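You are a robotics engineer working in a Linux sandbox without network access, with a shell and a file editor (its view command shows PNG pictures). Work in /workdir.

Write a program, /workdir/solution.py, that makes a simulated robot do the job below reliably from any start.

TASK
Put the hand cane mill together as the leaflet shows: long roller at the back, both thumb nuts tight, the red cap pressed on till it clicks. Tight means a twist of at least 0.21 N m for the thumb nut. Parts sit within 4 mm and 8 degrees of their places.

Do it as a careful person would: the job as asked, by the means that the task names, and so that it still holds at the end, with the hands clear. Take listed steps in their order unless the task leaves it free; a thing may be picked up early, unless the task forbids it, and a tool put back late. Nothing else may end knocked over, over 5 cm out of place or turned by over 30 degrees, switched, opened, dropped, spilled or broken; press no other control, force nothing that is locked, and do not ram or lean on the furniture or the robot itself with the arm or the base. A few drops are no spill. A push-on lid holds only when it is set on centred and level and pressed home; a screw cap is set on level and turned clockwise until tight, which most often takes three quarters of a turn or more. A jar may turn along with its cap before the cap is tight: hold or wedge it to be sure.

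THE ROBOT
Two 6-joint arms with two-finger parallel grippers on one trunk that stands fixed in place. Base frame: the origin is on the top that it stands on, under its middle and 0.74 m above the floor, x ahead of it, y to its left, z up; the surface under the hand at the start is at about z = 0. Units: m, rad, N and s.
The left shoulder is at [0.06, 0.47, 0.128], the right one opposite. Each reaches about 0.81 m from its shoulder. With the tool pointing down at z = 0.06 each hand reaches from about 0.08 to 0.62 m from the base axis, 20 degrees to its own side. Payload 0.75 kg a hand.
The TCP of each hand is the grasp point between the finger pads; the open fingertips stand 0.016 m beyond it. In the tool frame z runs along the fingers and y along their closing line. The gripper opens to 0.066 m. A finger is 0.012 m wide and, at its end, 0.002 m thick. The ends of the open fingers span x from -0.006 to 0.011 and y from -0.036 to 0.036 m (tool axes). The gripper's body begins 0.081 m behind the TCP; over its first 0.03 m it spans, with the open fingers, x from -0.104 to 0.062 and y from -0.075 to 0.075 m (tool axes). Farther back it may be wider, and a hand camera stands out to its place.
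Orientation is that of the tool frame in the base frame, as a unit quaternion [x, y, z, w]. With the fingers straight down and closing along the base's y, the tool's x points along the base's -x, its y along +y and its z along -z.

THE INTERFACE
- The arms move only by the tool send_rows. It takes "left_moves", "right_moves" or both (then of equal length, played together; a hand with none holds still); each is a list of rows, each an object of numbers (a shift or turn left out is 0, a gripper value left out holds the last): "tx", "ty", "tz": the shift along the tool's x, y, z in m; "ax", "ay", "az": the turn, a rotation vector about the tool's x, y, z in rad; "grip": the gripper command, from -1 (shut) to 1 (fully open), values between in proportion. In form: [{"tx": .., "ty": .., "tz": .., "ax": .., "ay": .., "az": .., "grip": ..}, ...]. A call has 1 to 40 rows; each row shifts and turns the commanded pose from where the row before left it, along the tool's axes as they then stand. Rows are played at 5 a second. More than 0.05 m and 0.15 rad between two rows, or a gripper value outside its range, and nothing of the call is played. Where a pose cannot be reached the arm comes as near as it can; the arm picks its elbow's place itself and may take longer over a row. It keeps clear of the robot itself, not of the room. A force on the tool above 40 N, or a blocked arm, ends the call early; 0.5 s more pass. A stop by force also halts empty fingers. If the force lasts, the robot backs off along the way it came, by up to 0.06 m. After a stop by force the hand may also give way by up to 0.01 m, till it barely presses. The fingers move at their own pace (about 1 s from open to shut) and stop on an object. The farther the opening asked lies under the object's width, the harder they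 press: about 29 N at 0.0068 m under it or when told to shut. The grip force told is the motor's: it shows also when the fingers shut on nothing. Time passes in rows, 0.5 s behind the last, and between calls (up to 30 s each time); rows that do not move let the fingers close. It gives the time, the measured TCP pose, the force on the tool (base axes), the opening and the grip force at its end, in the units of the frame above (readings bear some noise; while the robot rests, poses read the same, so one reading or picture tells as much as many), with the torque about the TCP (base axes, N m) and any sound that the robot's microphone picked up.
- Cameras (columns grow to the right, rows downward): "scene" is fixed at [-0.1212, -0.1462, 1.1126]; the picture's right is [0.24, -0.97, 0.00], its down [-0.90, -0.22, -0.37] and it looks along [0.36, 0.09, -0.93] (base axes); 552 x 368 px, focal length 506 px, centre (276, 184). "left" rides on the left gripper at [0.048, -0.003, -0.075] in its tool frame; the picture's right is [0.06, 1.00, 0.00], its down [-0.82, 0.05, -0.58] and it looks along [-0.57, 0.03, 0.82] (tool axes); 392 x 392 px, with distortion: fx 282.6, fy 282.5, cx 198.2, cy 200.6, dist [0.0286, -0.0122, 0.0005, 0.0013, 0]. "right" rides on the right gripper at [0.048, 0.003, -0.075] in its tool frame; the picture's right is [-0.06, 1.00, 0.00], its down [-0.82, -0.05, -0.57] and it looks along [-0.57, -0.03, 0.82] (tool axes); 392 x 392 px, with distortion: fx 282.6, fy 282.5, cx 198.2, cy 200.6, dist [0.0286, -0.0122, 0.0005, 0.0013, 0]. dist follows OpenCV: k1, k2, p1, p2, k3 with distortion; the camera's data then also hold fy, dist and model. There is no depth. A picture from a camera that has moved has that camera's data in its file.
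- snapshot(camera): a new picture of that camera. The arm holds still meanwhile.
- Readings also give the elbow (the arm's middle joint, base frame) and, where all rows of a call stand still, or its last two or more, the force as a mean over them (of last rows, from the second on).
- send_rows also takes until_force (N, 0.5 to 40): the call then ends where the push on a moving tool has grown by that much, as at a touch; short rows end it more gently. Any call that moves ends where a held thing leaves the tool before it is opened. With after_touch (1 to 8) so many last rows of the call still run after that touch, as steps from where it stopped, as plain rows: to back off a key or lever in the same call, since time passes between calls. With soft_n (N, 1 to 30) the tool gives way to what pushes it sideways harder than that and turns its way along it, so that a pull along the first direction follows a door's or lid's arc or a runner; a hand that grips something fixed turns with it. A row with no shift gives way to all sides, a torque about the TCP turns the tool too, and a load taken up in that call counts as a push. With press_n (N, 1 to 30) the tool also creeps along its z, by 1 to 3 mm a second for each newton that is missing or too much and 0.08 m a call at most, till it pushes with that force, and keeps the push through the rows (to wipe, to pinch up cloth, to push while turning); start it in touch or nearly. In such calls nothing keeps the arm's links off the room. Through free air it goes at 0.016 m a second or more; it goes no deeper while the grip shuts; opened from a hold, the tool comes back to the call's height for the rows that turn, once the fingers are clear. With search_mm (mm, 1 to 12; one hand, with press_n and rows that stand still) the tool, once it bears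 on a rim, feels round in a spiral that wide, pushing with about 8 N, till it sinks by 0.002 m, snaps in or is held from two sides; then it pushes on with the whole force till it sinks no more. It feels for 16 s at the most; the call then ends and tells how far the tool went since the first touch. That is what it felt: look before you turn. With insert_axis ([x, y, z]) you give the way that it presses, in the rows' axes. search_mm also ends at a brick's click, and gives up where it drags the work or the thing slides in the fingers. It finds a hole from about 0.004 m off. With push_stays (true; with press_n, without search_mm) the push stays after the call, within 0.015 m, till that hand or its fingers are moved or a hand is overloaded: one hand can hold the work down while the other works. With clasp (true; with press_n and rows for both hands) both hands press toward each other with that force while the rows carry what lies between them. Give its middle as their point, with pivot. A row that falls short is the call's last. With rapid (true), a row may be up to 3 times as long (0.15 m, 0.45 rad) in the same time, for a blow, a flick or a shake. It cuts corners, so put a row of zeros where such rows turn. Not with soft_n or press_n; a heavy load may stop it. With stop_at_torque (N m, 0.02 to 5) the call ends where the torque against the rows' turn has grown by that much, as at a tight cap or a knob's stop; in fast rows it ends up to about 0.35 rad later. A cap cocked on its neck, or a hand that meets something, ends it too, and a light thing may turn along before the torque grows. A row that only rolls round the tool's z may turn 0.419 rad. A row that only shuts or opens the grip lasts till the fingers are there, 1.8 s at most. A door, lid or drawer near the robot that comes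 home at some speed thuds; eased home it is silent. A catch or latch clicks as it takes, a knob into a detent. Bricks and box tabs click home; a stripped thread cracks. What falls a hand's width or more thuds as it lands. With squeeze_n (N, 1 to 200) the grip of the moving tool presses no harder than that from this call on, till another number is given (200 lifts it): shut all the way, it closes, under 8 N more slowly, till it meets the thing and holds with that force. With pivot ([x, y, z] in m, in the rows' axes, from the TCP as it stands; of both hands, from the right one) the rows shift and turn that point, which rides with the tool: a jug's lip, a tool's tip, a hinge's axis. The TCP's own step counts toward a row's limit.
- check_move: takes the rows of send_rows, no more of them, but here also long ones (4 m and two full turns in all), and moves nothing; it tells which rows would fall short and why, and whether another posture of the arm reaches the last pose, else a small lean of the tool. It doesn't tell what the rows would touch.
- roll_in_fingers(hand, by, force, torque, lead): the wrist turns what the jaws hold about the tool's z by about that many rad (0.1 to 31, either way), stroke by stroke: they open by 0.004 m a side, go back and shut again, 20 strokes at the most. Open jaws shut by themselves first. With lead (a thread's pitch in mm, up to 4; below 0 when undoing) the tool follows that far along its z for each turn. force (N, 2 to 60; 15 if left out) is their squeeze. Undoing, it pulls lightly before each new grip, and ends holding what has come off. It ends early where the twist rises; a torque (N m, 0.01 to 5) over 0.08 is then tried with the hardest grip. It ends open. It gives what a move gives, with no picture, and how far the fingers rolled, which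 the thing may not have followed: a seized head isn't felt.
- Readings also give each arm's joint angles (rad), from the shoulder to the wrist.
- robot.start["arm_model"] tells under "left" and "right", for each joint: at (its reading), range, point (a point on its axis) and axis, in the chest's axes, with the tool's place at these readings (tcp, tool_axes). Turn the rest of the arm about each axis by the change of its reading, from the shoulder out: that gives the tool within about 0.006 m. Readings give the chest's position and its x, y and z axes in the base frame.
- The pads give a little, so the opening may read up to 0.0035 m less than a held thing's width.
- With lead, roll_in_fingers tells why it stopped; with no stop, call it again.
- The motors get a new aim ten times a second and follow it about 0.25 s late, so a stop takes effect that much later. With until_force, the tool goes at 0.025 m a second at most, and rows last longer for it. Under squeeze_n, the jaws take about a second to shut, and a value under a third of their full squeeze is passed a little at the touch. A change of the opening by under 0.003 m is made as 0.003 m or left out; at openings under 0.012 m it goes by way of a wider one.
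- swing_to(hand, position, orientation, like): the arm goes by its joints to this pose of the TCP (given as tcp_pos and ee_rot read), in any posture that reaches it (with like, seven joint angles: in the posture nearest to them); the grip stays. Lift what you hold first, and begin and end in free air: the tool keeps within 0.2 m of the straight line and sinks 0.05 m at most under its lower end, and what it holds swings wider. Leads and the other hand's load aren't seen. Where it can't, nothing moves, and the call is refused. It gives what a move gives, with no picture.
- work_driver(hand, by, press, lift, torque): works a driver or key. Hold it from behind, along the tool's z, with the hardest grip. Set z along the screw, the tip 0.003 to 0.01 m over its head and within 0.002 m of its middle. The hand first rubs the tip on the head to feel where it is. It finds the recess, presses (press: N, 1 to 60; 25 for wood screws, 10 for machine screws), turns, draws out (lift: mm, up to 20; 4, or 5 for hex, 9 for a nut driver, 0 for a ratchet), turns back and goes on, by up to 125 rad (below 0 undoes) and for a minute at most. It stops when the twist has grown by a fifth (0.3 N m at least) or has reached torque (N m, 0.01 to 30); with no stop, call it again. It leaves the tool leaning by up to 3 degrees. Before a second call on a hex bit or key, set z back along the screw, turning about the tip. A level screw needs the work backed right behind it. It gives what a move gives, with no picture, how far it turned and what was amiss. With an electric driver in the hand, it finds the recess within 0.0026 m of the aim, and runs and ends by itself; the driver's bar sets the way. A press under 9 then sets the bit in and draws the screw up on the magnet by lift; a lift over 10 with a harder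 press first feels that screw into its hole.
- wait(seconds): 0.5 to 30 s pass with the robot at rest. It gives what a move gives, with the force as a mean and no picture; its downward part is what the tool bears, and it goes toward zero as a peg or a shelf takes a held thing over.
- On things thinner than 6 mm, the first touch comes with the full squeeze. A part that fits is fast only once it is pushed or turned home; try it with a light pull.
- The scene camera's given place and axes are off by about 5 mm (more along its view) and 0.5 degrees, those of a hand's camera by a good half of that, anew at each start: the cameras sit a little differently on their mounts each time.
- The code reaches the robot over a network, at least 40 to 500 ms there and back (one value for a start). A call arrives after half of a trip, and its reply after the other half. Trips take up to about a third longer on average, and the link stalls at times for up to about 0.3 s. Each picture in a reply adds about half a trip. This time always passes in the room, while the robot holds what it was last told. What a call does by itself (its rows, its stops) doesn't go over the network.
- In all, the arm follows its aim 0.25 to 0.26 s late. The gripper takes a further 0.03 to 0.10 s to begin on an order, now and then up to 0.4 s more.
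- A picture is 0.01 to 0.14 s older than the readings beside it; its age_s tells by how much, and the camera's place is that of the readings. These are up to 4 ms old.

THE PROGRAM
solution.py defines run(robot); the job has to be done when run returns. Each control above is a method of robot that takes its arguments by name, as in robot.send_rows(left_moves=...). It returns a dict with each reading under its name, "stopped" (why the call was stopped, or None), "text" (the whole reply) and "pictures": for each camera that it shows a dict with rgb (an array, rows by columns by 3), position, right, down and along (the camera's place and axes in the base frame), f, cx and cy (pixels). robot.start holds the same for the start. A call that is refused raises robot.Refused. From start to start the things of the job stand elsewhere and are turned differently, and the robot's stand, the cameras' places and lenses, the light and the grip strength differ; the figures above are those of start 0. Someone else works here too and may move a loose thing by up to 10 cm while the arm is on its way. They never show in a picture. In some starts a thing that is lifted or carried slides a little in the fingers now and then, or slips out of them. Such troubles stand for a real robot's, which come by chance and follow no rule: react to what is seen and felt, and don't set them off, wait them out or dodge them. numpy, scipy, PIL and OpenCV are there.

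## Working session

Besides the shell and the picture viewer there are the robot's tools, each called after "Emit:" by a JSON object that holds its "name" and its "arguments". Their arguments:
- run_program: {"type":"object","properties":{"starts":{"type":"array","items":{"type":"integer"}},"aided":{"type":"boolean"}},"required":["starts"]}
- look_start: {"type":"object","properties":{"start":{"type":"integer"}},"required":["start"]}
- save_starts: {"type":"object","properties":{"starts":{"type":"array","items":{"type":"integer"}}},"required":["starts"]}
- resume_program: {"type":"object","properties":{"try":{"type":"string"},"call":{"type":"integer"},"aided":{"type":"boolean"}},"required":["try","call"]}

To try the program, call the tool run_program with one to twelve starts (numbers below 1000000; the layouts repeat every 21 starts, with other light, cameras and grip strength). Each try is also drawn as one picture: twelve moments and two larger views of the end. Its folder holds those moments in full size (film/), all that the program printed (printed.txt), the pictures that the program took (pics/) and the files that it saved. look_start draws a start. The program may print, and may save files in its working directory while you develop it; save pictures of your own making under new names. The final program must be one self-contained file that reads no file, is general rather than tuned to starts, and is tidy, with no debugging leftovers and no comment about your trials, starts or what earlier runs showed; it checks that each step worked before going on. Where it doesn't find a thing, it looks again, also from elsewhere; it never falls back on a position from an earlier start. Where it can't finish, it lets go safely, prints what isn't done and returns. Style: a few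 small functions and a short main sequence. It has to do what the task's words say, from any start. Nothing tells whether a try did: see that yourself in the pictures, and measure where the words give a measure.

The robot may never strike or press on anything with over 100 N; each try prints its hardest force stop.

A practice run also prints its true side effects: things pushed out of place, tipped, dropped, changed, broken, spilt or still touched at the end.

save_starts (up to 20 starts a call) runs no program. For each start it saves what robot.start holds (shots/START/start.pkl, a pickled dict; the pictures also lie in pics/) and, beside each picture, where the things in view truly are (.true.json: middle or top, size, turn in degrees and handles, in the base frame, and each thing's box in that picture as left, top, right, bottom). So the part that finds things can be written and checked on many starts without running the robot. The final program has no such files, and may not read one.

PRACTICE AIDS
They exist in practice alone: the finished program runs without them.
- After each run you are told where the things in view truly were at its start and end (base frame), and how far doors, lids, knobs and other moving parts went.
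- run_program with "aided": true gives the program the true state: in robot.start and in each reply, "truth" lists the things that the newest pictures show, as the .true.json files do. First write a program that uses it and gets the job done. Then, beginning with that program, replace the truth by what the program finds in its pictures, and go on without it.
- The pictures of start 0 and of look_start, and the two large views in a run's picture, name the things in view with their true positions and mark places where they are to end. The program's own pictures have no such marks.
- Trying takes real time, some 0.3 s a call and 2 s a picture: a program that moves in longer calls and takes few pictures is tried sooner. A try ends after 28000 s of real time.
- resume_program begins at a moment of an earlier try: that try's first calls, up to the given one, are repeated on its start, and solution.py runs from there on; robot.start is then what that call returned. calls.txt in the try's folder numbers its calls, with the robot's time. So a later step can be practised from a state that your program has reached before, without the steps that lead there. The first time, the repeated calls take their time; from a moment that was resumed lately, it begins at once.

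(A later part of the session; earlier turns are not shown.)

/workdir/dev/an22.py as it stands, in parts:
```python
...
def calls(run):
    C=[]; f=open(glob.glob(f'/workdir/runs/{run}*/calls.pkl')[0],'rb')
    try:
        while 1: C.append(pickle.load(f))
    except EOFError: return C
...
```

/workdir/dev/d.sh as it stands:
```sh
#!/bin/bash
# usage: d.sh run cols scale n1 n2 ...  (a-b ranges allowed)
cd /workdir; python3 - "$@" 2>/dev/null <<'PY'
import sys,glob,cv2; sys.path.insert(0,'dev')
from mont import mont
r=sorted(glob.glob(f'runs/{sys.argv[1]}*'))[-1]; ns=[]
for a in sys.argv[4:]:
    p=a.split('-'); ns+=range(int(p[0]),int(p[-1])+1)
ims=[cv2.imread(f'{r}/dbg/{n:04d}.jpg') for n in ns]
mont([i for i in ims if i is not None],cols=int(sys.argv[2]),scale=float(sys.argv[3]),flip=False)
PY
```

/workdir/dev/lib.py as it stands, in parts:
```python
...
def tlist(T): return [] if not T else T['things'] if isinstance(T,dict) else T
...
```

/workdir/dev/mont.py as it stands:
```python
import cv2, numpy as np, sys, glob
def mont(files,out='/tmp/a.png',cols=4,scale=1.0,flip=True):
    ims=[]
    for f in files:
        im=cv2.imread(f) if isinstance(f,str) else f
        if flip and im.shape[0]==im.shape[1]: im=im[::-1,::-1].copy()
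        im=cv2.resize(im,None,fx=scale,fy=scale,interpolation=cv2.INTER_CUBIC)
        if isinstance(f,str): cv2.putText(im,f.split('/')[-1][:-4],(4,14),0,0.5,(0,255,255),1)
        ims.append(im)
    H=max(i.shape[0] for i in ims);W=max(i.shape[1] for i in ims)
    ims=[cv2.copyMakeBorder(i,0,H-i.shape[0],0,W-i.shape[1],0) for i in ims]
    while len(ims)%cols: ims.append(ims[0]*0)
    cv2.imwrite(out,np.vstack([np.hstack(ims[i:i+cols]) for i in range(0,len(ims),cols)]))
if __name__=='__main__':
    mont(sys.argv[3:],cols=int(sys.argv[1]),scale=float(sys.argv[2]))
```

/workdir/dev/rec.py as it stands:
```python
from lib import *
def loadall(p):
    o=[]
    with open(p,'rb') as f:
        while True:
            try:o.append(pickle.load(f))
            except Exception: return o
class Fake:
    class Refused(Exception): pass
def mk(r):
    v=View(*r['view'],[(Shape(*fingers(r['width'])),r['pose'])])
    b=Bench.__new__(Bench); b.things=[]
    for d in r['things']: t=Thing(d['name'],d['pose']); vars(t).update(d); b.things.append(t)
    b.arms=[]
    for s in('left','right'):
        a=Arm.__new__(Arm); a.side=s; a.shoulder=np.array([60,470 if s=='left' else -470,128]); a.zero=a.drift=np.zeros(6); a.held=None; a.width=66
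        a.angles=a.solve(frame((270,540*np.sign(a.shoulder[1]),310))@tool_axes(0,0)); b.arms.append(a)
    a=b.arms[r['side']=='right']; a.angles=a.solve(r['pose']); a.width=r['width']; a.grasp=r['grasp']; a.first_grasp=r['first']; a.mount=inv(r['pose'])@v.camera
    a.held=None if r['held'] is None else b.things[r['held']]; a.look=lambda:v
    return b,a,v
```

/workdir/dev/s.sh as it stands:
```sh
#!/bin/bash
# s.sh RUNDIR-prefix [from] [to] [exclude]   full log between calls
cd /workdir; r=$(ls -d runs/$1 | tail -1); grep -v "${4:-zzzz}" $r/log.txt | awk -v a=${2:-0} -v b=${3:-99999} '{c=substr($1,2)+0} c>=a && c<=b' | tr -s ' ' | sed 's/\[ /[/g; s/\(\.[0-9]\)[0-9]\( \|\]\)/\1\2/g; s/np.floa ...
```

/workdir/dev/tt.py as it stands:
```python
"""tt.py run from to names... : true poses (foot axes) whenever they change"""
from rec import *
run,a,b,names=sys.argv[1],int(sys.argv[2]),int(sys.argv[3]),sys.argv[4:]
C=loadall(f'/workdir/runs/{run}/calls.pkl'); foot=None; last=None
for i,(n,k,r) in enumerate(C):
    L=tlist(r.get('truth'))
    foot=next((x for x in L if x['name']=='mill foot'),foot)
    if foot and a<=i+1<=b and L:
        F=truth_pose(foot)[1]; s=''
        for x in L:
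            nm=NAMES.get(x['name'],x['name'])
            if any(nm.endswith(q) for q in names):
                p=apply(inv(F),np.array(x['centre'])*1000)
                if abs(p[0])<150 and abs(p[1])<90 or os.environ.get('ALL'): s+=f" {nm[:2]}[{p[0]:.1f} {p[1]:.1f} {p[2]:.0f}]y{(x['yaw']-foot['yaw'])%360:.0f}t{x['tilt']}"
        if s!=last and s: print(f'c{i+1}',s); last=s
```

```bash
cd /workdir && dev/d.sh 032_start31 3 0.75 185 188 190 194 200 204
```

```text
(no output)
```

View /tmp/a.png

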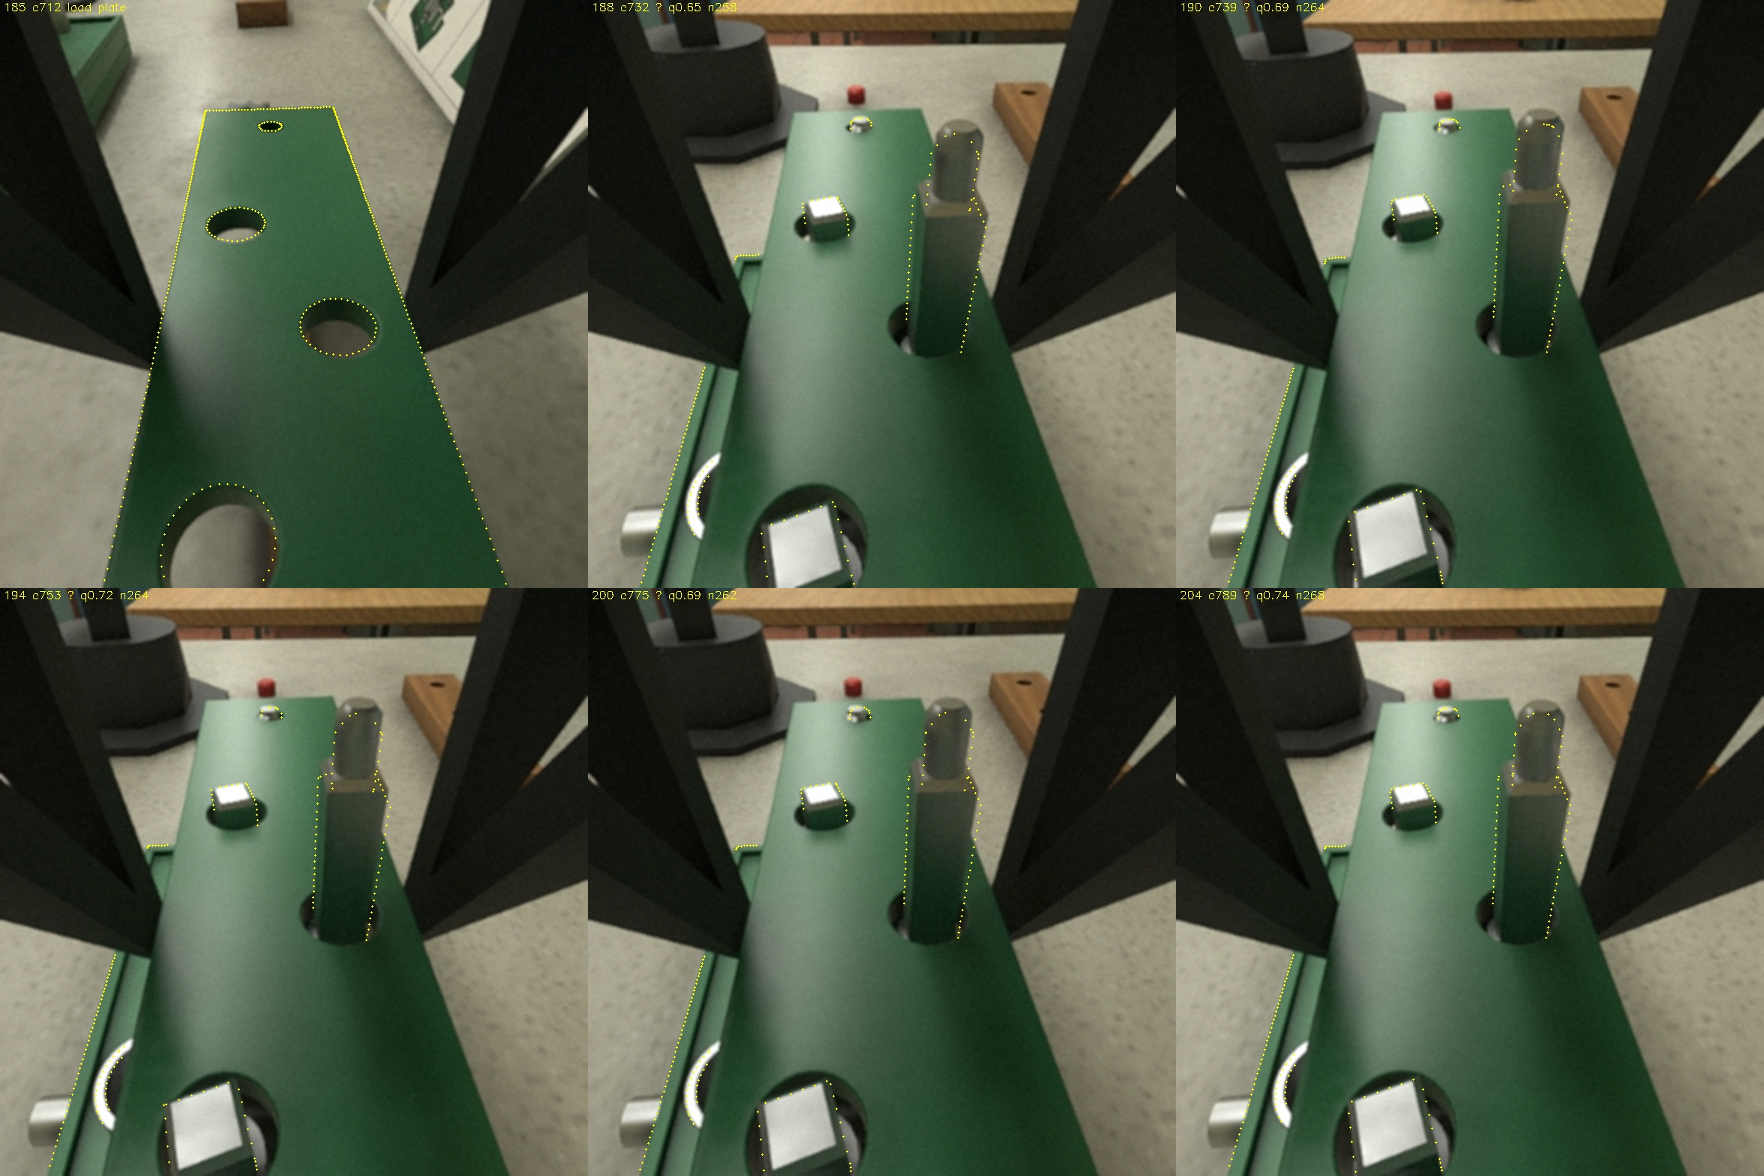

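```bash
cd /workdir/dev && export OMP_NUM_THREADS=1 OPENBLAS_NUM_THREADS=1; python3 -c "
from rec import *
for s in (24,25,27,21,28):
    C=loadall(f'/workdir/runs/032_start{s}/calls.pkl'); seen={}
    for c in C[-250:]:
        L=tlist(c[2].get('truth'))
        if any(x['name']=='mill foot' for x in L):
            for x in L: seen[x['name']]=x
    print(s,[(k,[round(1000*z) for z in v['foot_top_z']],v['tilt']) for k,v in seen.items()])
"; python3 cmp.py 032_start21 1180 1245 gear 'PLAN|SEEN|down|TROUBLE|ROBOT|MILL|RESULT|SQUARE'; python3 tt.py 032_start21 1150 1245 roller gear
```

```text
24 [('mill foot', [0, 121], 0), ('bush', [17, 39], 0), ('long roller', [21, 161], 0), ('drive gear', [109, 134], 1), ('short roller', [21, 125], 0), ('gear', [110, 125], 0), ('spacer', [30, 99], 0), ('strainer cup', [16, 46], 0), ('bearing plate', [99, 107], 0), ('crank', [131, 197], 2), ('thumb nut', [107, 123], 0)]
25 [('mill foot', [0, 121], 0), ('bush', [17, 39], 0), ('long roller', [21, 161], 0), ('drive gear', [109, 134], 0), ('short roller', [21, 125], 0), ('gear', [110, 125], 0), ('spacer', [30, 99], 0), ('strainer cup', [16, 46], 0), ('bearing plate', [99, 107], 0), ('crank', [131, 197], 2), ('thumb nut', [107, 123], 0)]
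27 [('mill foot', [0, 121], 0), ('bush', [17, 39], 0), ('long roller', [21, 161], 0), ('drive gear', [109, 134], 1), ('short roller', [21, 125], 0), ('gear', [110, 125], 0), ('spacer', [30, 99], 0), ('strainer cup', [16, 46], 0), ('bearing plate', [99, 107], 0), ('crank', [131, 197], 2), ('thumb nut', [107, 123], 0)]
21 [('mill foot', [0, 121], 0), ('bush', [17, 39], 0), ('long roller', [21, 161], 0), ('drive gear', [110, 134], 0), ('short roller', [21, 125], 0), ('gear', [110, 125], 0), ('spacer', [30, 99], 0), ('strainer cup', [16, 46], 0), ('bearing plate', [99, 107], 0), ('crank', [0, 63], 0), ('thumb nut', [107, 123], 0)]
28 [('mill foot', [0, 121], 0), ('bush', [17, 39], 0), ('long roller', [21, 161], 0), ('drive gear', [109, 134], 0), ('short roller', [21, 125], 0), ('gear', [110, 125], 0), ('spacer', [30, 99], 0), ('strainer cup', [16, 46], 0), ('bearing plate', [99, 107], 0), ('crank', [129, 198], 4), ('thumb nut', [107, 123], 0)]
c1180 #287 down -0.2 [-1.1 -0.7 2.7 -0.3 0.3 -0.0] [0.4 -0.5 12.3] T[-186.5 -3.3 8] y310 t0
c1181 #288 MILL 0.6 622 [-0.0 0.4 0.0 -0.0 0.1 -0.0] 
c1181 #289 SEEN [-0.6 -0.7 2.8 0.1 0.3 -0.0] T[-186.5 -3.3 8] y310 t0
c1184 #290 MILL 0.6 608 [-0.2 -0.2 -0.1 0. -0.0 -0.0] 
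c1184 #291 RESULT drive gear 0.9 [-0.5 -0.3 2.4 0.0 0.0 0.2] [([-1.1, 22.8, 122.0], 0, 0)] T[-186.5 -3.3 8] y310 t0
c1184 #291 PLAN gear right 10.0 lean 0 [282.1 -495.7 5.9] 
c1187 #291 SQUARE [0.8 2.3 1.] 
c1187 #292 PLAN gear right 10.3 lean 0 [282.7 -496.1 4.7] 
c1200 #297 MILL 0.6 564 [0.1 -0.1 -0.7 -0.2 0.0 -0.1] 
c1200 #298 SEEN [0.2 1.8 29.4 -0.6 0.1 0.3] T[40.8 -2.7 143] y225 t1
c1203 #298 down 19.0 [0.2 0.8 18.9 0.0 -0.0 -0.0] [-0.2 1.1 0.7] T[40.0 -1.5 133] y225 t1
c1204 #298 down 16.8 [-0.2 1.0 17.1 -0.1 -0.1 0.0] [0.1 -0.7 1.8] T[40.0 -1.5 131] y225 t0
c1205 #298 down 14.6 [-0.0 0.4 15.4 -0.1 -0.1 0.0] [0.3 0.3 0.9] T[40.0 -1.5 129] y225 t0
c1206 #298 down 12.4 [-0.1 1.0 13.4 -0.1 -0.1 -0.0] [-0.3 1. 1.7] T[40.0 -1.5 127] y225 t0
c1207 #298 down 10.2 [-0.0 0.3 10. -0.1 -0.0 -0.0] [0. -0.2 1.4] T[40.0 -1.5 124] y225 t0
c1208 #298 down 8.0 [-0.2 0.5 8.6 -0.1 -0.0 -0.0] [0.2 0.1 1.2] T[40.0 -1.5 122] y225 t0
c1209 #298 down 5.8 [-0.0 0.3 6.6 -0.1 -0.0 -0.0] [1.2 0.5 0.7] T[40.0 -1.5 120] y225 t0
c1210 #298 down 2 [-0.1 0.1 3.5 0.0 -0.0 0.0] [0.3 0.2 7.5] T[40.0 -1.5 117] y225 t1
c1211 #298 down -0.2 [-0.0 -0.2 3.5 -0.3 0.0 0.3] [-0.2 0.7 12.7] T[39.2 -0.3 117] y225 t0
c1212 #299 MILL 0.5 604 [-0.1 0.0 0.2 -0.1 -0. -0.0] 
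c1212 #300 SEEN [-0.0 0.2 3.5 -0.2 0.1 0.3] T[39.2 -0.3 117] y225 t0
c1215 #301 MILL 0.5 710 [0.0 -0.0 -0.3 0.0 0.0 -0.0] 
c1215 #302 RESULT gear 0.8 [-0.2 0.4 3.6 -0.4 -0.0 0.2] [([40.2, -0.5, 117.0], 225, 0)] T[40.2 -0.5 117] y225 t0
c1215 #302 TROUBLE the gear does not sit in its place 
c1215 #302 PLAN gear right 10.8 lean 0 [229.3 -181.3 113.] 
c1218 #302 SQUARE [1.9 0.3 0.4] 
c1228 #307 MILL 0.6 567 [0.1 -0.0 -0. 0. -0.0 0.0] 
c1228 #308 SEEN [-1.5 0.5 28.4 -0.2 -0.1 -0.3] T[40.4 0.5 142] y224 t0
c1230 #308 down 19.3 [-1.1 -0.3 18.5 0.2 -0.0 -0.0] [0.2 0.3 1.1] T[39.4 0.6 132] y225 t1
c1231 #308 down 17.1 [-0.9 0.1 17.5 0.3 0.0 0.0] [1.6 1.1 1.4] T[40.2 -0.5 131] y225 t1
c1232 #308 down 14.9 [-0.3 -0.0 14.7 0.3 0.0 0.] [1.2 0.1 0.9] T[39.2 -0.3 128] y225 t1
c1233 #308 down 12.7 [-0.5 0.1 12.9 0.1 0.0 0.2] [-0.8 0.7 1.1] T[39.2 -0.3 126] y225 t1
c1234 #308 down 10.5 [-0.4 -0.0 10.4 0.0 0.1 0.3] [0.3 -0.1 1.9] T[39.2 -0.3 124] y225 t1
c1235 #308 down 8.3 [-0.4 0.2 7.8 0.1 0.0 0.3] [1. 1.1 0.9] T[39.2 -0.3 121] y225 t1
c1236 #308 down 6.1 [-0.1 -0.2 5.8 -0. 0.0 0.3] [0.7 0.1 0.8] T[39.2 -0.3 119] y225 t1
c1237 #308 down 2 [-0.1 -0.3 3.6 -0. 0.0 0.3] [-0.3 0.3 10.] T[39.2 -0.3 117] y225 t1
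c1238 #308 down -0.2 [-0.0 -1.6 3.7 -0.3 -0.0 0.2] [-0.8 -0.4 13.7] T[38.2 -0.1 117] y225 t1
c1239 #309 MILL 0.6 613 [-0.3 0.2 0.2 -0.0 0.0 -0.0] 
c1239 #310 SEEN [-0.0 -1.1 3.5 0.4 -0.0 0.3] T[38.2 -0.1 117] y225 t1
c1242 #311 MILL 0.5 703 [0.2 -0.2 -0.3 0.0 -0.0 0.0] 
c1242 #312 RESULT gear 0.8 [-0.3 0.6 3.6 -0.4 0.1 0.2] [([40.2, -0.5, 117.0], 225, 0)] T[40.2 -0.5 117] y225 t0
c1242 #312 TROUBLE the gear does not sit in its place 
c1242 #312 PLAN gear right 10.7 lean 0 [229.4 -181.6 112.8] 
c1245 #312 SQUARE [1.8 0.5 0.5] 
c1150  lo[-1.1 22.8 91]y271t0 sh[-40.1 0.8 73]y286t0 sh[40.0 -1.5 73]y45t0
c1166  lo[-1.1 22.8 91]y271t0 dr[149.1 83.2 175]y325t0 sh[-40.1 0.8 73]y286t0 sh[40.0 -1.5 73]y45t0
c1167  lo[-1.1 22.8 91]y271t0 dr[0.6 21.4 182]y0t1 sh[-40.1 0.8 73]y286t0 sh[40.0 -1.5 73]y45t0
c1169  lo[-1.1 22.8 91]y271t0 dr[-1.3 21.8 175]y0t1 sh[-40.1 0.8 73]y286t0 sh[40.0 -1.5 73]y45t0
c1170  lo[-1.1 22.8 91]y271t0 dr[-1.3 21.8 172]y0t1 sh[-40.1 0.8 73]y286t0 sh[40.0 -1.5 73]y45t0
c1171  lo[-1.1 22.8 91]y271t0 dr[-1.1 22.8 170]y0t0 sh[-40.1 0.8 73]y286t0 sh[40.0 -1.5 73]y45t0
c1172  lo[-1.1 22.8 91]y271t0 dr[-1.1 22.8 168]y0t1 sh[-40.1 0.8 73]y286t0 sh[40.0 -1.5 73]y45t0
c1173  lo[-1.1 22.8 91]y271t0 dr[-1.1 22.8 165]y0t1 sh[-40.1 0.8 73]y286t0 sh[40.0 -1.5 73]y45t0
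c1174  lo[-1.1 22.8 91]y271t0 dr[-1.1 22.8 163]y0t1 sh[-40.1 0.8 73]y286t0 sh[40.0 -1.5 73]y45t0
c1175  lo[-1.1 22.8 91]y271t0 dr[-1.3 21.8 160]y0t1 sh[-40.1 0.8 73]y286t0 sh[40.0 -1.5 73]y45t0
c1176  lo[-1.1 22.8 91]y271t0 dr[-0.4 21.6 158]y0t1 sh[-40.1 0.8 73]y286t0 sh[40.0 -1.5 73]y45t0
c1177  lo[-1.1 22.8 91]y271t0 dr[-1.1 22.8 156]y0t1 sh[-40.1 0.8 73]y286t0 sh[40.0 -1.5 73]y45t0
c1178  lo[-1.1 22.8 91]y271t0 dr[-1.1 22.8 131]y0t1 sh[-40.1 0.8 73]y286t0 sh[40.0 -1.5 73]y45t0
c1179  lo[-1.1 22.8 91]y271t0 dr[-1.1 22.8 122]y0t1 sh[-40.1 0.8 73]y286t0 sh[40.0 -1.5 73]y45t0
c1180  lo[-1.1 22.8 91]y271t0 dr[-1.1 22.8 122]y0t0 sh[-40.1 0.8 73]y286t0 sh[40.0 -1.5 73]y45t0
c1199  lo[-1.1 22.8 91]y271t0 dr[-1.1 22.8 122]y0t0 sh[-40.1 0.8 73]y286t0 sh[40.0 -1.5 73]y45t0 ge[40.8 -2.7 143]y225t1
c1201  lo[-1.1 22.8 91]y271t0 dr[-1.1 22.8 122]y0t0 sh[-40.1 0.8 73]y286t0 sh[40.0 -1.5 73]y45t0 ge[40.0 -1.5 135]y225t1
c1203  lo[-1.1 22.8 91]y271t0 dr[-1.1 22.8 122]y0t0 sh[-40.1 0.8 73]y286t0 sh[40.0 -1.5 73]y45t0 ge[40.0 -1.5 133]y225t1
c1204  lo[-1.1 22.8 91]y271t0 dr[-1.1 22.8 122]y0t0 sh[-40.1 0.8 73]y286t0 sh[40.0 -1.5 73]y45t0 ge[40.0 -1.5 131]y225t0
c1205  lo[-1.1 22.8 91]y271t0 dr[-1.1 22.8 122]y0t0 sh[-40.1 0.8 73]y286t0 sh[40.0 -1.5 73]y45t0 ge[40.0 -1.5 129]y225t0
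c1206  lo[-1.1 22.8 91]y271t0 dr[-1.1 22.8 122]y0t0 sh[-40.1 0.8 73]y286t0 sh[40.0 -1.5 73]y45t0 ge[40.0 -1.5 127]y225t0
c1207  lo[-1.1 22.8 91]y271t0 dr[-1.1 22.8 122]y0t0 sh[-40.1 0.8 73]y286t0 sh[40.0 -1.5 73]y45t0 ge[40.0 -1.5 124]y225t0
c1208  lo[-1.1 22.8 91]y271t0 dr[-1.1 22.8 122]y0t0 sh[-40.1 0.8 73]y286t0 sh[40.0 -1.5 73]y45t0 ge[40.0 -1.5 122]y225t0
c1209  lo[-1.1 22.8 91]y271t0 dr[-1.1 22.8 122]y0t0 sh[-40.1 0.8 73]y286t0 sh[40.0 -1.5 73]y45t0 ge[40.0 -1.5 120]y225t0
c1210  lo[-1.1 22.8 91]y271t0 dr[-1.1 22.8 122]y0t0 sh[-40.1 0.8 73]y286t0 sh[40.0 -1.5 73]y45t0 ge[40.0 -1.5 117]y225t1
c1211  lo[-1.1 22.8 91]y271t0 dr[-1.1 22.8 122]y0t0 sh[-40.1 0.8 73]y286t0 sh[40.0 -1.5 73]y45t0 ge[39.2 -0.3 117]y225t0
c1213  lo[-1.1 22.8 91]y271t0 dr[-1.1 22.8 122]y0t0 sh[-40.1 0.8 73]y286t0 sh[40.0 -1.5 73]y45t0 ge[40.2 -0.5 117]y225t0
c1225  lo[-1.1 22.8 91]y271t0 dr[-1.1 22.8 122]y0t0 sh[-40.1 0.8 73]y286t0 sh[40.0 -1.5 73]y45t0 ge[41.1 -0.7 171]y225t0
c1227  lo[-1.1 22.8 91]y271t0 dr[-1.1 22.8 122]y0t0 sh[-40.1 0.8 73]y286t0 sh[40.0 -1.5 73]y45t0 ge[40.4 0.5 142]y224t0
c1229  lo[-1.1 22.8 91]y271t0 dr[-1.1 22.8 122]y0t0 sh[-40.1 0.8 73]y286t0 sh[40.0 -1.5 73]y45t0 ge[39.4 0.6 135]y225t1
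c1230  lo[-1.1 22.8 91]y271t0 dr[-1.1 22.8 122]y0t0 sh[-40.1 0.8 73]y286t0 sh[40.0 -1.5 73]y45t0 ge[39.4 0.6 132]y225t1
c1231  lo[-1.1 22.8 91]y271t0 dr[-1.1 22.8 122]y0t0 sh[-40.1 0.8 73]y286t0 sh[40.0 -1.5 73]y45t0 ge[40.2 -0.5 131]y225t1
c1232  lo[-1.1 22.8 91]y271t0 dr[-1.1 22.8 122]y0t0 sh[-40.1 0.8 73]y286t0 sh[40.0 -1.5 73]y45t0 ge[39.2 -0.3 128]y225t1
c1233  lo[-1.1 22.8 91]y271t0 dr[-1.1 22.8 122]y0t0 sh[-40.1 0.8 73]y286t0 sh[40.0 -1.5 73]y45t0 ge[39.2 -0.3 126]y225t1
c1234  lo[-1.1 22.8 91]y271t0 dr[-1.1 22.8 122]y0t0 sh[-40.1 0.8 73]y286t0 sh[40.0 -1.5 73]y45t0 ge[39.2 -0.3 124]y225t1
c1235  lo[-1.1 22.8 91]y271t0 dr[-1.1 22.8 122]y0t0 sh[-40.1 0.8 73]y286t0 sh[40.0 -1.5 73]y45t0 ge[39.2 -0.3 121]y225t1
c1236  lo[-1.1 22.8 91]y271t0 dr[-1.1 22.8 122]y0t0 sh[-40.1 0.8 73]y286t0 sh[39.0 -1.3 73]y45t0 ge[39.2 -0.3 119]y225t1
c1237  lo[-1.1 22.8 91]y271t0 dr[-1.1 22.8 122]y0t0 sh[-40.1 0.8 73]y286t0 sh[39.0 -1.3 73]y45t0 ge[39.2 -0.3 117]y225t1
c1238  lo[-1.1 22.8 91]y271t0 dr[-1.1 22.8 122]y0t0 sh[-40.1 0.8 73]y286t0 sh[39.0 -1.3 73]y45t1 ge[38.2 -0.1 117]y225t1
c1239  lo[-1.1 22.8 91]y271t0 dr[-1.1 22.8 122]y0t0 sh[-40.1 0.8 73]y286t0 sh[39.2 -0.3 73]y45t1 ge[38.2 -0.1 117]y225t1
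c1240  lo[-1.1 22.8 91]y271t0 dr[-1.1 22.8 122]y0t0 sh[-40.1 0.8 73]y286t0 sh[39.0 -1.3 73]y45t0 ge[40.2 -0.5 117]y225t0
```

```bash
cd /workdir/dev && export OMP_NUM_THREADS=1 OPENBLAS_NUM_THREADS=1; python3 cmp.py 032_start26 983 1050 gear 'PLAN|SEEN|down|TROUBLE|ROBOT|RESULT|SQUARE' | head -40; python3 tt.py 032_start26 900 1020 roller gear | awk 'NR%4==1'; echo; python3 cmp.py 032_start29 1261 1330 gear 'PLAN|SEEN|down|TROUBLE|ROBOT|RESULT|SQUARE' | head -30; python3 tt.py 032_start29 1200 1320 roller gear | awk 'NR%5==1'
```

```text
c983 #229 RESULT drive gear 0.9 [0.3 -0.3 3.1 0.1 -0.0 0.0] [([-0.3, 23.6, 122.0], 180, 0)] T[384.0 114.7 8] y290 t0
c983 #229 PLAN gear right 10.2 lean 0 [295.7 -366.6 5.9] 
c987 #229 SQUARE [1.4 1.4 2.4] 
c987 #230 PLAN gear right 10.1 lean 0 [295.7 -367.4 5.8] 
c1000 #236 SEEN [-2.2 0.6 28.8 -0.4 0.3 0.3] T[41.3 0.9 142] y315 t0
c1004 #236 down 17.3 [1.1 0.1 17.8 -0.1 -0.2 0.0] [-0.7 -0.6 0.1] T[38.8 -1.0 132] y315 t0
c1005 #236 down 15.1 [1. 0. 16.3 -0. -0.0 0.0] [0.6 0.4 1.5] T[38.8 -1.0 130] y315 t0
c1006 #236 down 12.9 [-0.0 -0.6 14.6 -0.0 -0.0 0.0] [0.4 2.2 0.5] T[39.4 0.3 128] y315 t0
c1007 #236 down 10.7 [-0.0 0. 11.4 0.1 -0.0 -0.0] [0.7 0.5 -0.1] T[39.4 0.3 125] y315 t0
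c1008 #236 down 8.5 [0.5 -0.5 9.8 -0.0 -0.1 -0.1] [0.7 0.9 1.] T[38.5 -0.0 123] y315 t0
c1009 #236 down 6.3 [0.4 -0.4 6.4 -0.0 -0.0 -0.0] [0.5 1.2 0.7] T[38.5 -0.0 120] y315 t0
c1010 #236 down 2 [0.8 -0.9 3.6 -0.0 -0.0 -0.0] [0.6 -0.1 5.2] T[38.5 -0.0 117] y315 t0
c1011 #236 down -0.2 [0.7 -1. 3.6 -0.2 -0.2 -0.0] [-0.4 1.2 10.6] T[38.5 -0.0 117] y315 t1
c1012 #238 SEEN [0.8 -0.7 4.2 -0.1 0.1 0.0] T[38.5 -0.0 117] y315 t1
c1017 #238 down 6.5 [1.0 0.4 7.2 -0.2 0.0 -0.0] [0.7 1.4 1.4] T[38.8 -1.0 120] y315 t1
c1018 #238 down 2 [0.9 -0.0 4.2 -0.1 -0.3 0.1] [1. 0.9 7.7] T[38.5 -0.0 117] y315 t1
c1019 #238 down -0.2 [0.9 -0.2 4.2 -0.1 -0.3 0.1] [-0.8 -2.1 12.6] T[38.5 -0.0 117] y315 t1
c1020 #240 SEEN [1.0 -0.1 4.4 -0.0 -0.1 0.1] T[38.5 -0.0 117] y315 t1
c1023 #240 down 7.1 [0.3 -0.1 6.8 0.0 -0.1 -0.0] [0. -0.3 0.2] T[39.4 0.3 120] y315 t1
c1024 #240 down 2 [1.1 -0.4 4.4 -0.0 0.0 -0.1] [0.8 0.4 8.6] T[38.5 -0.0 117] y315 t1
c1025 #240 down -0.2 [1.2 -0.5 4.3 -0.1 -0.0 0.1] [0.5 -0.7 11.5] T[38.5 -0.0 117] y315 t1
c1026 #242 SEEN [0.7 -0.1 4.5 -0.0 0.1 0.0] T[38.5 -0.0 117] y315 t1
c1029 #242 down 7.7 [-0.0 0.8 6.5 -0.2 -0.1 0.2] [0. -0.4 -0.3] T[39.4 0.3 119] y315 t1
c1030 #242 down 2 [0.4 0.8 4.1 -0.2 -0.3 0.1] [0. -1.2 4.9] T[38.8 -1.0 117] y315 t1
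c1031 #242 down -0.2 [0.4 0.7 4.1 -0.2 -0.4 0.1] [0.2 0.8 10.6] T[38.8 -1.0 117] y315 t1
c1032 #244 SEEN [0.4 0.8 4.4 -0.1 -0.5 0.1] T[38.8 -1.0 117] y315 t1
c1037 #244 down 7.0 [-0.3 -0.1 7.5 -0.0 -0.1 -0.0] [-0.2 -0.2 -0.3] T[39.1 1.2 120] y315 t1
c1038 #244 down 2 [-0.2 -0.2 4.7 -0.2 -0.0 -0.0] [-0.8 1.2 8.7] T[38.5 -0.0 117] y315 t1
c1039 #244 down -0.2 [-0.1 -0.2 4.7 -0.2 -0.0 0.1] [0.7 0.4 11.4] T[38.5 -0.0 117] y315 t1
c1040 #246 SEEN [-0.0 -0.1 4.6 -0.2 -0.0 0.2] T[38.5 -0.0 117] y315 t1
c1043 #246 down 6.4 [0.8 0.2 8.5 -0.1 -0.2 0.1] [-0.9 -3.6 -0.7] T[38.5 -0.0 121] y315 t1
c1044 #246 down 3.4 [0.7 0.1 4.6 -0.2 -0.0 -0.0] [1.3 -1.2 4.7] T[38.5 -0.0 117] y315 t1
c1045 #246 down 1.2 [0.8 0.1 4.6 -0.3 -0.1 0.2] [0.5 -1.2 7.6] T[38.5 -0.0 117] y315 t1
c1046 #248 SEEN [0.6 -0.1 4.4 -0.1 0.0 0.2] T[38.5 -0.0 117] y315 t1
c1049 #248 down 5.8 [-0.5 1.1 7.5 -0.1 -0.2 -0.0] [0. 0.5 0.6] T[39.8 -0.7 120] y315 t1
c1050 #248 down 2 [-0.0 0.7 4.3 -0.0 -0.0 -0.0] [0.7 1.6 8.4] T[39.8 -0.7 117] y315 t1
c900  lo[-0.3 23.6 91]y91t0 sh[-40.9 0.1 73]y45t0 sh[38.5 -0.0 73]y225t0
c969  lo[-0.3 23.6 91]y91t0 dr[-0.3 23.6 171]y180t0 sh[-40.9 0.1 73]y45t0 sh[38.5 -0.0 73]y225t0
c973  lo[-0.3 23.6 91]y91t0 dr[0.0 22.7 162]y180t0 sh[-40.9 0.1 73]y45t0 sh[38.5 -0.0 73]y225t0
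c978  lo[-0.3 23.6 91]y91t0 dr[-0.3 23.6 122]y180t0 sh[-40.9 0.1 73]y45t0 sh[38.5 -0.0 73]y225t0
c1003  lo[-0.3 23.6 91]y91t0 dr[-0.3 23.6 122]y180t0 sh[-40.9 0.1 73]y45t0 sh[38.5 -0.0 73]y225t0 ge[39.8 -0.7 133]y315t0
c1007  lo[-0.3 23.6 91]y91t0 dr[-0.3 23.6 122]y180t0 sh[-40.9 0.1 73]y45t0 sh[38.5 -0.0 73]y225t0 ge[39.4 0.3 125]y315t0
c1011  lo[-0.3 23.6 91]y91t0 dr[-0.3 23.6 122]y180t0 sh[-40.9 0.1 73]y45t0 sh[38.5 -0.0 73]y225t0 ge[38.5 -0.0 117]y315t1
c1018  lo[-0.3 23.6 91]y91t0 dr[-0.3 23.6 122]y180t0 sh[-40.9 0.1 73]y45t0 sh[38.5 -0.0 73]y225t0 ge[38.5 -0.0 117]y315t1

c1261 #298 RESULT drive gear 0.9 [1.9 0.5 1.1 0.2 0.4 0.5] [([-2.5, 20.5, 119.0], 270, 0)] T[162.2 107.1 8] y266 t0
c1261 #298 PLAN gear right 10.0 lean 0 [354.9 -264.0 5.9] 
c1264 #298 SQUARE [2.3 1.2 1.] 
c1274 #304 SEEN [2.4 2.5 29.3 0.5 -0.4 -0.1] T[36.2 -0.4 142] y285 t1
c1278 #304 down 19.5 [1.4 0.1 19.3 -0.1 -0.1 0.1] [-0.2 -0.9 -0.2] T[39.2 -0.7 132] y285 t0
c1279 #304 down 17.3 [1.1 0.1 18.3 -0.1 -0.0 0.1] [-0.2 0.6 0.5] T[39.2 -0.7 131] y285 t0
c1280 #304 down 15.1 [0.4 0.2 15.1 0.0 0.0 -0.1] [0.3 1.5 0.6] T[39.2 -0.7 128] y285 t0
c1281 #304 down 12.9 [0.9 0.1 14.4 -0.1 -0.1 -0.2] [0.8 0.3 1.1] T[39.2 -0.7 127] y285 t0
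c1282 #304 down 10.7 [0.6 0.3 11.2 -0.2 -0.0 -0.0] [1. 0.1 0.4] T[39.2 -0.7 124] y285 t0
c1283 #304 down 8.5 [0.7 0.5 8.5 -0.0 -0.0 0.0] [-0.5 -0.4 1.4] T[38.2 -0.6 121] y285 t0
c1284 #304 down 6.3 [0.8 1.0 7.1 0.1 -0.1 0.0] [0.2 -0.6 1.2] T[38.2 -0.6 120] y285 t0
c1285 #304 down 2 [1.4 1.0 4.4 0.0 -0.0 -0.0] [-0.3 0.3 10.4] T[38.2 -0.6 117] y285 t0
c1286 #304 down -0.2 [1.4 1.1 4.2 0.0 -0.1 -0.0] [-1.2 -1.5 12.5] T[38.2 -0.6 117] y285 t0
c1287 #306 SEEN [0.4 1.0 4.9 -0.3 -0.1 -0.0] T[38.2 -0.6 117] y285 t0
c1291 #306 down 7.1 [-0.1 0.1 8.1 0.0 -0.1 -0.0] [-0.8 0.8 1.3] T[39.2 -0.7 120] y285 t0
c1292 #306 down 2 [-0.6 0.0 4.9 0.2 -0.2 0.] [-0.6 -1. 9.9] T[39.2 -0.7 117] y285 t0
c1293 #306 down -0.2 [0.0 0.3 5.0 0.3 -0.3 0.] [-0.8 -2.1 12.] T[39.2 -0.7 117] y285 t0
c1294 #308 SEEN [-0.6 0.7 5.6 -0.3 -0.2 -0.2] T[39.2 -0.7 117] y285 t0
c1299 #308 down 8.2 [-1.1 0.4 9.0 0.0 -0.0 -0.1] [0.2 0.9 0.1] T[39.2 -0.7 121] y285 t1
c1300 #308 down 6.0 [-1.3 0.3 6.8 0.0 -0.0 -0.1] [-0.3 0.3 0.9] T[39.2 -0.7 119] y285 t1
c1301 #308 down 2 [-1.4 0.7 5.5 0.1 -0.3 -0.1] [-0.6 -1.3 10.8] T[39.2 -0.7 117] y285 t1
c1302 #308 down -0.2 [-0.3 1.3 5.3 0.3 -0.5 -0.1] [-0.2 -0.2 13.5] T[38.2 -0.6 117] y285 t1
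c1303 #310 SEEN [-0.4 1.4 6.0 -0.2 0.0 -0.2] T[38.2 -0.6 117] y285 t1
c1308 #310 down 9.4 [-0.1 1.8 11.5 0.2 -0.2 -0.2] [-2.9 -4.9 2.3] T[38.2 -0.6 123] y285 t1
c1309 #310 down 7.2 [-0.3 1.5 8.3 0.2 -0.0 -0.2] [-0.9 -0.3 1.9] T[38.2 -0.6 119] y285 t1
c1310 #310 down 2 [-0.6 1.7 6.0 0.2 -0.3 0.1] [-0.3 -0.6 12.7] T[38.2 -0.6 117] y285 t1
c1311 #310 down -0.2 [-0.5 1.8 5.8 0.4 -0.6 0.1] [-0.8 -1.2 14.5] T[38.2 -0.6 117] y285 t1
c1312 #312 SEEN [-0.7 2.1 6.4 -0.3 0.1 -0.1] T[38.2 -0.6 117] y285 t1
c1317 #312 down 9.8 [-2.2 0.0 9.9 0.0 -0. -0.0] [-0.4 2.6 0.7] T[41.0 -2.0 121] y285 t1
c1318 #312 down 7.6 [-2.5 0.1 8.8 -0.0 -0.2 0.2] [0.7 2.4 0.] T[40.0 -1.8 119] y286 t1
c1200  lo[-67.5 41.6 52]y270t90 sh[-41.6 -1.9 73]y296t0 sh[39.2 -0.7 73]y195t0
c1248  lo[-67.5 41.6 52]y270t90 dr[-1.6 20.4 166]y270t0 sh[-41.6 -1.9 73]y296t0 sh[39.2 -0.7 73]y195t0
c1253  lo[-67.5 41.6 52]y270t90 dr[-1.6 20.4 156]y270t0 sh[-41.6 -1.9 73]y296t0 sh[39.2 -0.7 73]y195t0
c1275  lo[-67.5 41.6 52]y270t90 dr[-2.5 20.5 119]y270t0 sh[-41.6 -1.9 73]y296t0 ge[37.9 -2.6 132]y285t0 sh[39.2 -0.7 73]y195t0
c1280  lo[-67.5 41.6 52]y270t90 dr[-2.5 20.5 119]y270t0 sh[-41.6 -1.9 73]y296t0 ge[39.2 -0.7 128]y285t0 sh[39.2 -0.7 73]y195t0
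c1285  lo[-67.5 41.6 52]y270t90 dr[-2.4 21.5 119]y271t0 sh[-41.6 -1.9 73]y296t0 ge[38.2 -0.6 117]y285t0 sh[39.2 -0.7 73]y195t1
c1291  lo[-67.5 41.6 52]y270t90 dr[-2.4 21.5 119]y271t0 sh[-41.6 -1.9 73]y296t0 ge[39.2 -0.7 120]y285t0 sh[39.2 -0.7 73]y195t0
c1300  lo[-67.5 41.6 52]y270t90 dr[-2.4 21.5 119]y271t0 sh[-41.6 -1.9 73]y296t0 ge[39.2 -0.7 119]y285t1 sh[39.2 -0.7 73]y195t0
c1309  lo[-67.5 41.6 52]y270t90 dr[-2.4 21.5 119]y271t0 sh[-41.6 -1.9 73]y296t0 ge[38.2 -0.6 119]y285t1 sh[38.2 -0.6 73]y195t0
c1316  lo[-67.5 41.6 52]y270t90 dr[-2.4 21.5 119]y271t0 sh[-41.6 -1.9 73]y296t0 ge[39.1 -1.7 123]y285t1 sh[39.2 -0.7 73]y195t0
```

```bash
cd /workdir/dev && export OMP_NUM_THREADS=1 OPENBLAS_NUM_THREADS=1; python3 tt.py 032_start29 690 1060 roller plate | awk '{k=$2 $3 $4; if (k!=p || NR%12==0) print; p=k}' | head -50; W=170 ./s.sh 032_start29 812 850 'over\|down'
```

```text
c690  lo[-0.1 24.2 91]y270t0 sh[-40.3 -0.0 73]y284t0 sh[40.3 0.2 73]y195t0
c713  lo[-0.1 24.2 91]y270t0 sh[-40.3 -0.0 73]y284t0 sh[40.3 0.2 73]y195t0 pl[-0.4 13.2 124]y359t1
c730  lo[-0.1 24.2 91]y270t0 sh[-40.3 -0.0 73]y284t0 sh[40.3 0.2 73]y195t0 pl[0.6 13.1 113]y0t0
c746  lo[-0.1 24.2 91]y270t0 sh[-40.3 -0.0 73]y284t0 sh[40.3 0.2 73]y195t0 pl[0.6 13.1 111]y0t1
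c764  lo[-0.1 24.2 91]y270t0 sh[-40.3 -0.0 73]y284t0 sh[40.3 0.2 73]y195t0 pl[0.5 12.1 116]y0t0
c787  lo[-0.1 24.2 91]y270t0 sh[-40.3 -0.0 73]y284t0 sh[40.3 0.2 73]y195t0 pl[0.5 12.1 118]y0t0
c806  lo[-0.1 24.2 91]y270t0 sh[-40.3 -0.0 73]y284t0 sh[40.3 0.2 73]y195t0 pl[0.5 12.1 111]y0t1
c842  lo[0.2 34.3 92]y270t10 sh[-40.3 -0.0 73]y284t0 sh[40.3 0.2 73]y195t0 pl[-1.5 12.3 162]y359t1
c844  lo[1.3 35.2 93]y270t11 sh[-40.3 -0.0 73]y284t0 sh[40.3 0.2 73]y195t0 pl[-2.3 14.4 159]y359t1
c845  lo[1.4 36.2 93]y270t11 sh[-40.3 -0.0 73]y284t0 sh[40.3 0.2 73]y195t0 pl[-1.3 14.3 158]y0t0
c847  lo[1.4 36.2 93]y271t12 sh[-40.3 -0.0 73]y284t0 sh[40.3 0.2 73]y195t0 pl[-0.2 15.2 155]y0t0
c848  lo[1.6 38.1 93]y271t13 sh[-40.3 -0.0 73]y284t0 sh[40.3 0.2 73]y195t0 pl[-0.2 15.2 150]y0t1
c849  lo[1.6 38.1 93]y271t13 sh[-40.3 -0.0 73]y284t0 sh[40.3 0.2 73]y195t0 pl[-0.2 15.2 148]y0t1
c850  lo[1.6 38.1 93]y271t14 sh[-40.3 -0.0 73]y284t0 sh[40.3 0.2 73]y195t0 pl[-0.2 15.2 146]y0t1
c851  lo[2.0 41.1 93]y272t16 sh[-40.3 -0.0 73]y284t0 sh[40.3 0.2 73]y195t0 pl[-1.4 13.3 130]y0t1
c852  lo[2.0 41.1 93]y273t16 sh[-40.3 -0.0 73]y284t0 sh[40.3 0.2 73]y195t0 pl[-1.4 13.3 129]y0t1
c853  lo[2.1 42.1 93]y273t17 sh[-40.3 -0.0 73]y284t0 sh[40.3 0.2 73]y195t0 pl[-1.4 13.3 127]y0t1
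c854  lo[2.1 42.1 93]y274t17 sh[-40.3 -0.0 73]y284t0 sh[40.3 0.2 73]y195t0 pl[-0.4 13.2 126]y0t1
c855  lo[2.2 43.1 93]y275t17 sh[-40.3 -0.0 73]y284t0 sh[40.3 0.2 73]y195t0 pl[-0.4 13.2 122]y0t2
c856  lo[2.2 43.1 93]y276t18 sh[-40.3 -0.0 73]y284t0 sh[40.3 0.2 73]y195t0 pl[-0.4 13.2 119]y0t4
c857  lo[2.2 43.1 93]y277t18 sh[-40.3 -0.0 73]y284t0 sh[40.3 0.2 73]y195t0 pl[-1.4 13.3 118]y0t4
c860  lo[1.1 42.2 93]y278t17 sh[-40.3 -0.0 73]y284t0 sh[40.3 0.2 73]y195t0 pl[-0.5 12.2 121]y0t1
c863  lo[1.3 43.2 93]y278t18 sh[-40.3 -0.0 73]y284t0 sh[40.3 0.2 73]y195t0 pl[-1.7 11.3 113]y359t1
c867  lo[0.1 42.4 93]y278t17 sh[-40.5 -1.0 73]y284t0 sh[40.2 -0.8 73]y195t0 pl[-1.7 11.3 117]y0t1
c868  lo[1.1 42.2 93]y278t18 sh[-40.5 -1.0 73]y284t0 sh[40.2 -0.8 73]y195t0 pl[-0.7 11.2 115]y0t1
c869  lo[1.1 42.2 93]y279t18 sh[-40.5 -1.0 73]y284t0 sh[40.2 -0.8 73]y195t0 pl[-0.7 11.2 115]y0t1
c872  lo[1.3 43.2 92]y279t18 sh[-40.5 -1.0 73]y284t0 sh[39.2 -0.7 73]y195t0 pl[-0.8 10.2 110]y0t1
c876  lo[1.1 42.2 93]y279t18 sh[-40.5 -1.0 73]y284t0 sh[40.2 -0.8 73]y195t0 pl[-1.7 11.3 113]y359t1
c877  lo[1.3 43.2 92]y280t18 sh[-40.5 -1.0 73]y284t0 sh[40.2 -0.8 73]y195t0 pl[-0.7 11.2 111]y0t1
c881  lo[1.3 43.2 92]y280t19 sh[-40.5 -1.0 73]y284t0 sh[39.2 -0.7 73]y195t0 pl[-0.8 10.2 109]y0t1
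c884  lo[1.3 43.2 93]y280t18 sh[-40.5 -1.0 73]y284t0 sh[39.2 -0.7 73]y195t0 pl[-1.7 11.3 112]y0t1
c885  lo[1.3 43.2 92]y281t18 sh[-40.5 -1.0 73]y284t0 sh[39.2 -0.7 73]y195t0 pl[-1.7 11.3 112]y0t1
c887  lo[1.3 43.2 93]y281t18 sh[-40.5 -1.0 73]y284t0 sh[39.2 -0.7 73]y195t0 pl[0.3 11.1 111]y0t1
c888  lo[1.3 43.2 92]y281t18 sh[-40.5 -1.0 73]y284t0 sh[39.2 -0.7 73]y195t0 pl[-0.8 10.2 110]y0t1
c891  lo[1.1 42.2 93]y281t18 sh[-40.5 -1.0 73]y284t0 sh[39.2 -0.7 73]y195t0 pl[-1.7 11.3 114]y0t1
c892  lo[1.3 43.2 92]y281t18 sh[-40.5 -1.0 73]y284t0 sh[39.2 -0.7 73]y195t0 pl[0.3 11.1 111]y0t1
c893  lo[1.3 43.2 93]y281t18 sh[-40.5 -1.0 73]y284t0 sh[39.2 -0.7 73]y195t0 pl[0.3 11.1 112]y0t1
c895  lo[1.3 43.2 92]y281t19 sh[-40.5 -1.0 73]y284t0 sh[39.2 -0.7 73]y195t0 pl[0.3 11.1 112]y0t1
c897  lo[1.1 42.2 93]y281t18 sh[-40.5 -1.0 73]y284t0 sh[39.2 -0.7 73]y195t0 pl[0.3 11.1 116]y0t1
c898  lo[1.1 42.2 93]y281t18 sh[-40.5 -1.0 73]y284t0 sh[39.2 -0.7 73]y195t0 pl[-0.7 11.2 116]y0t1
c901  lo[0.1 42.4 92]y281t18 sh[-40.5 -1.0 73]y284t0 sh[39.2 -0.7 73]y195t0 pl[-1.7 11.3 113]y0t1
c902  lo[1.3 43.2 92]y281t18 sh[-40.5 -1.0 73]y284t0 sh[39.2 -0.7 73]y195t0 pl[-1.7 11.3 112]y0t1
c903  lo[0.3 43.4 92]y281t18 sh[-40.5 -1.0 73]y284t0 sh[39.2 -0.7 73]y195t0 pl[-1.7 11.3 112]y0t1
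c906  lo[1.1 42.2 93]y281t18 sh[-40.5 -1.0 73]y284t0 sh[39.2 -0.7 73]y195t0 pl[-1.7 11.3 116]y0t1
c910  lo[1.3 43.2 92]y281t18 sh[-40.5 -1.0 73]y284t0 sh[39.2 -0.7 73]y195t0 pl[-1.7 11.3 111]y0t1
c911  lo[0.3 43.4 92]y281t18 sh[-40.5 -1.0 73]y284t0 sh[39.2 -0.7 73]y195t0 pl[-1.7 11.3 111]y0t1
c914  lo[1.1 42.2 93]y281t18 sh[-40.5 -1.0 73]y284t0 sh[39.2 -0.7 73]y195t0 pl[-1.7 11.3 116]y0t1
c915  lo[1.3 43.2 92]y281t18 sh[-40.5 -1.0 73]y284t0 sh[39.2 -0.7 73]y195t0 pl[0.3 11.1 114]y0t1
c916  lo[1.3 43.2 93]y281t18 sh[-40.5 -1.0 73]y284t0 sh[39.2 -0.7 73]y195t0 pl[0.3 11.1 114]y0t1
c918  lo[1.1 42.2 93]y281t18 sh[-40.5 -1.0 73]y284t0 sh[39.2 -0.7 73]y195t0 pl[0.3 11.1 114]y0t1
c814 #202 MILL 0.7 258 [-0.2 0.0 0.0 -0.0 -0.0 0.0]
c814 #202 LOAD plate 0.7 [-0. 0.0 -0.0 0.0 -0.0 0.0] 53.7
c814 #203 SEEN [0.3 -1.5 13.5 0.0 0.8 0.3]
c815 #203 TROUBLE the plate does not go in
c818 #203 LOAD plate 0.7 [0.4 -0.0 0.3 -0.3 -1.5 -0.1] 53.7
c820 #204 LOAD plate 0.8 [-0.5 0.0 -0.2 0.1 0.2 0.0] 53.7
c830 #205 SIGHT plate 0.8 428 [0.2 0. -0.1]
c830 #206 ===== plate t1652 cpu174
c830 #206 PLAN plate right 9.7 lean 0 [60.4 -222.3 2.8]
c833 #206 SIGHT plate 0.8 345 [-0.1 0.1 -0.1]
c836 #207 SIGHT plate 0.8 450 [0.0 -0.0 -0.0]
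c838 #208 SIGHT plate 0.8 502 [0.0 0.0 0.1]
c838 #209 miss [0.3 0.4 -0.0 -0.1 0.1 -0.2]
c841 #209 LOAD plate 0.8 [-0.3 -0.0 -0.4 -0.1 -0.4 -0.1] 53.7
c843 #211 MILL 0.9 59 [0.0 -0.5 0.0 0.0 -0.0 -0.0]
c843 #211 LOAD plate 0.7 [0. 0.0 -0.0 0.0 0.0 0.0] 53.4
c843 #212 SEEN [-1.5 -1.5 58.7 -0.3 -0.3 -0.1 ]
```

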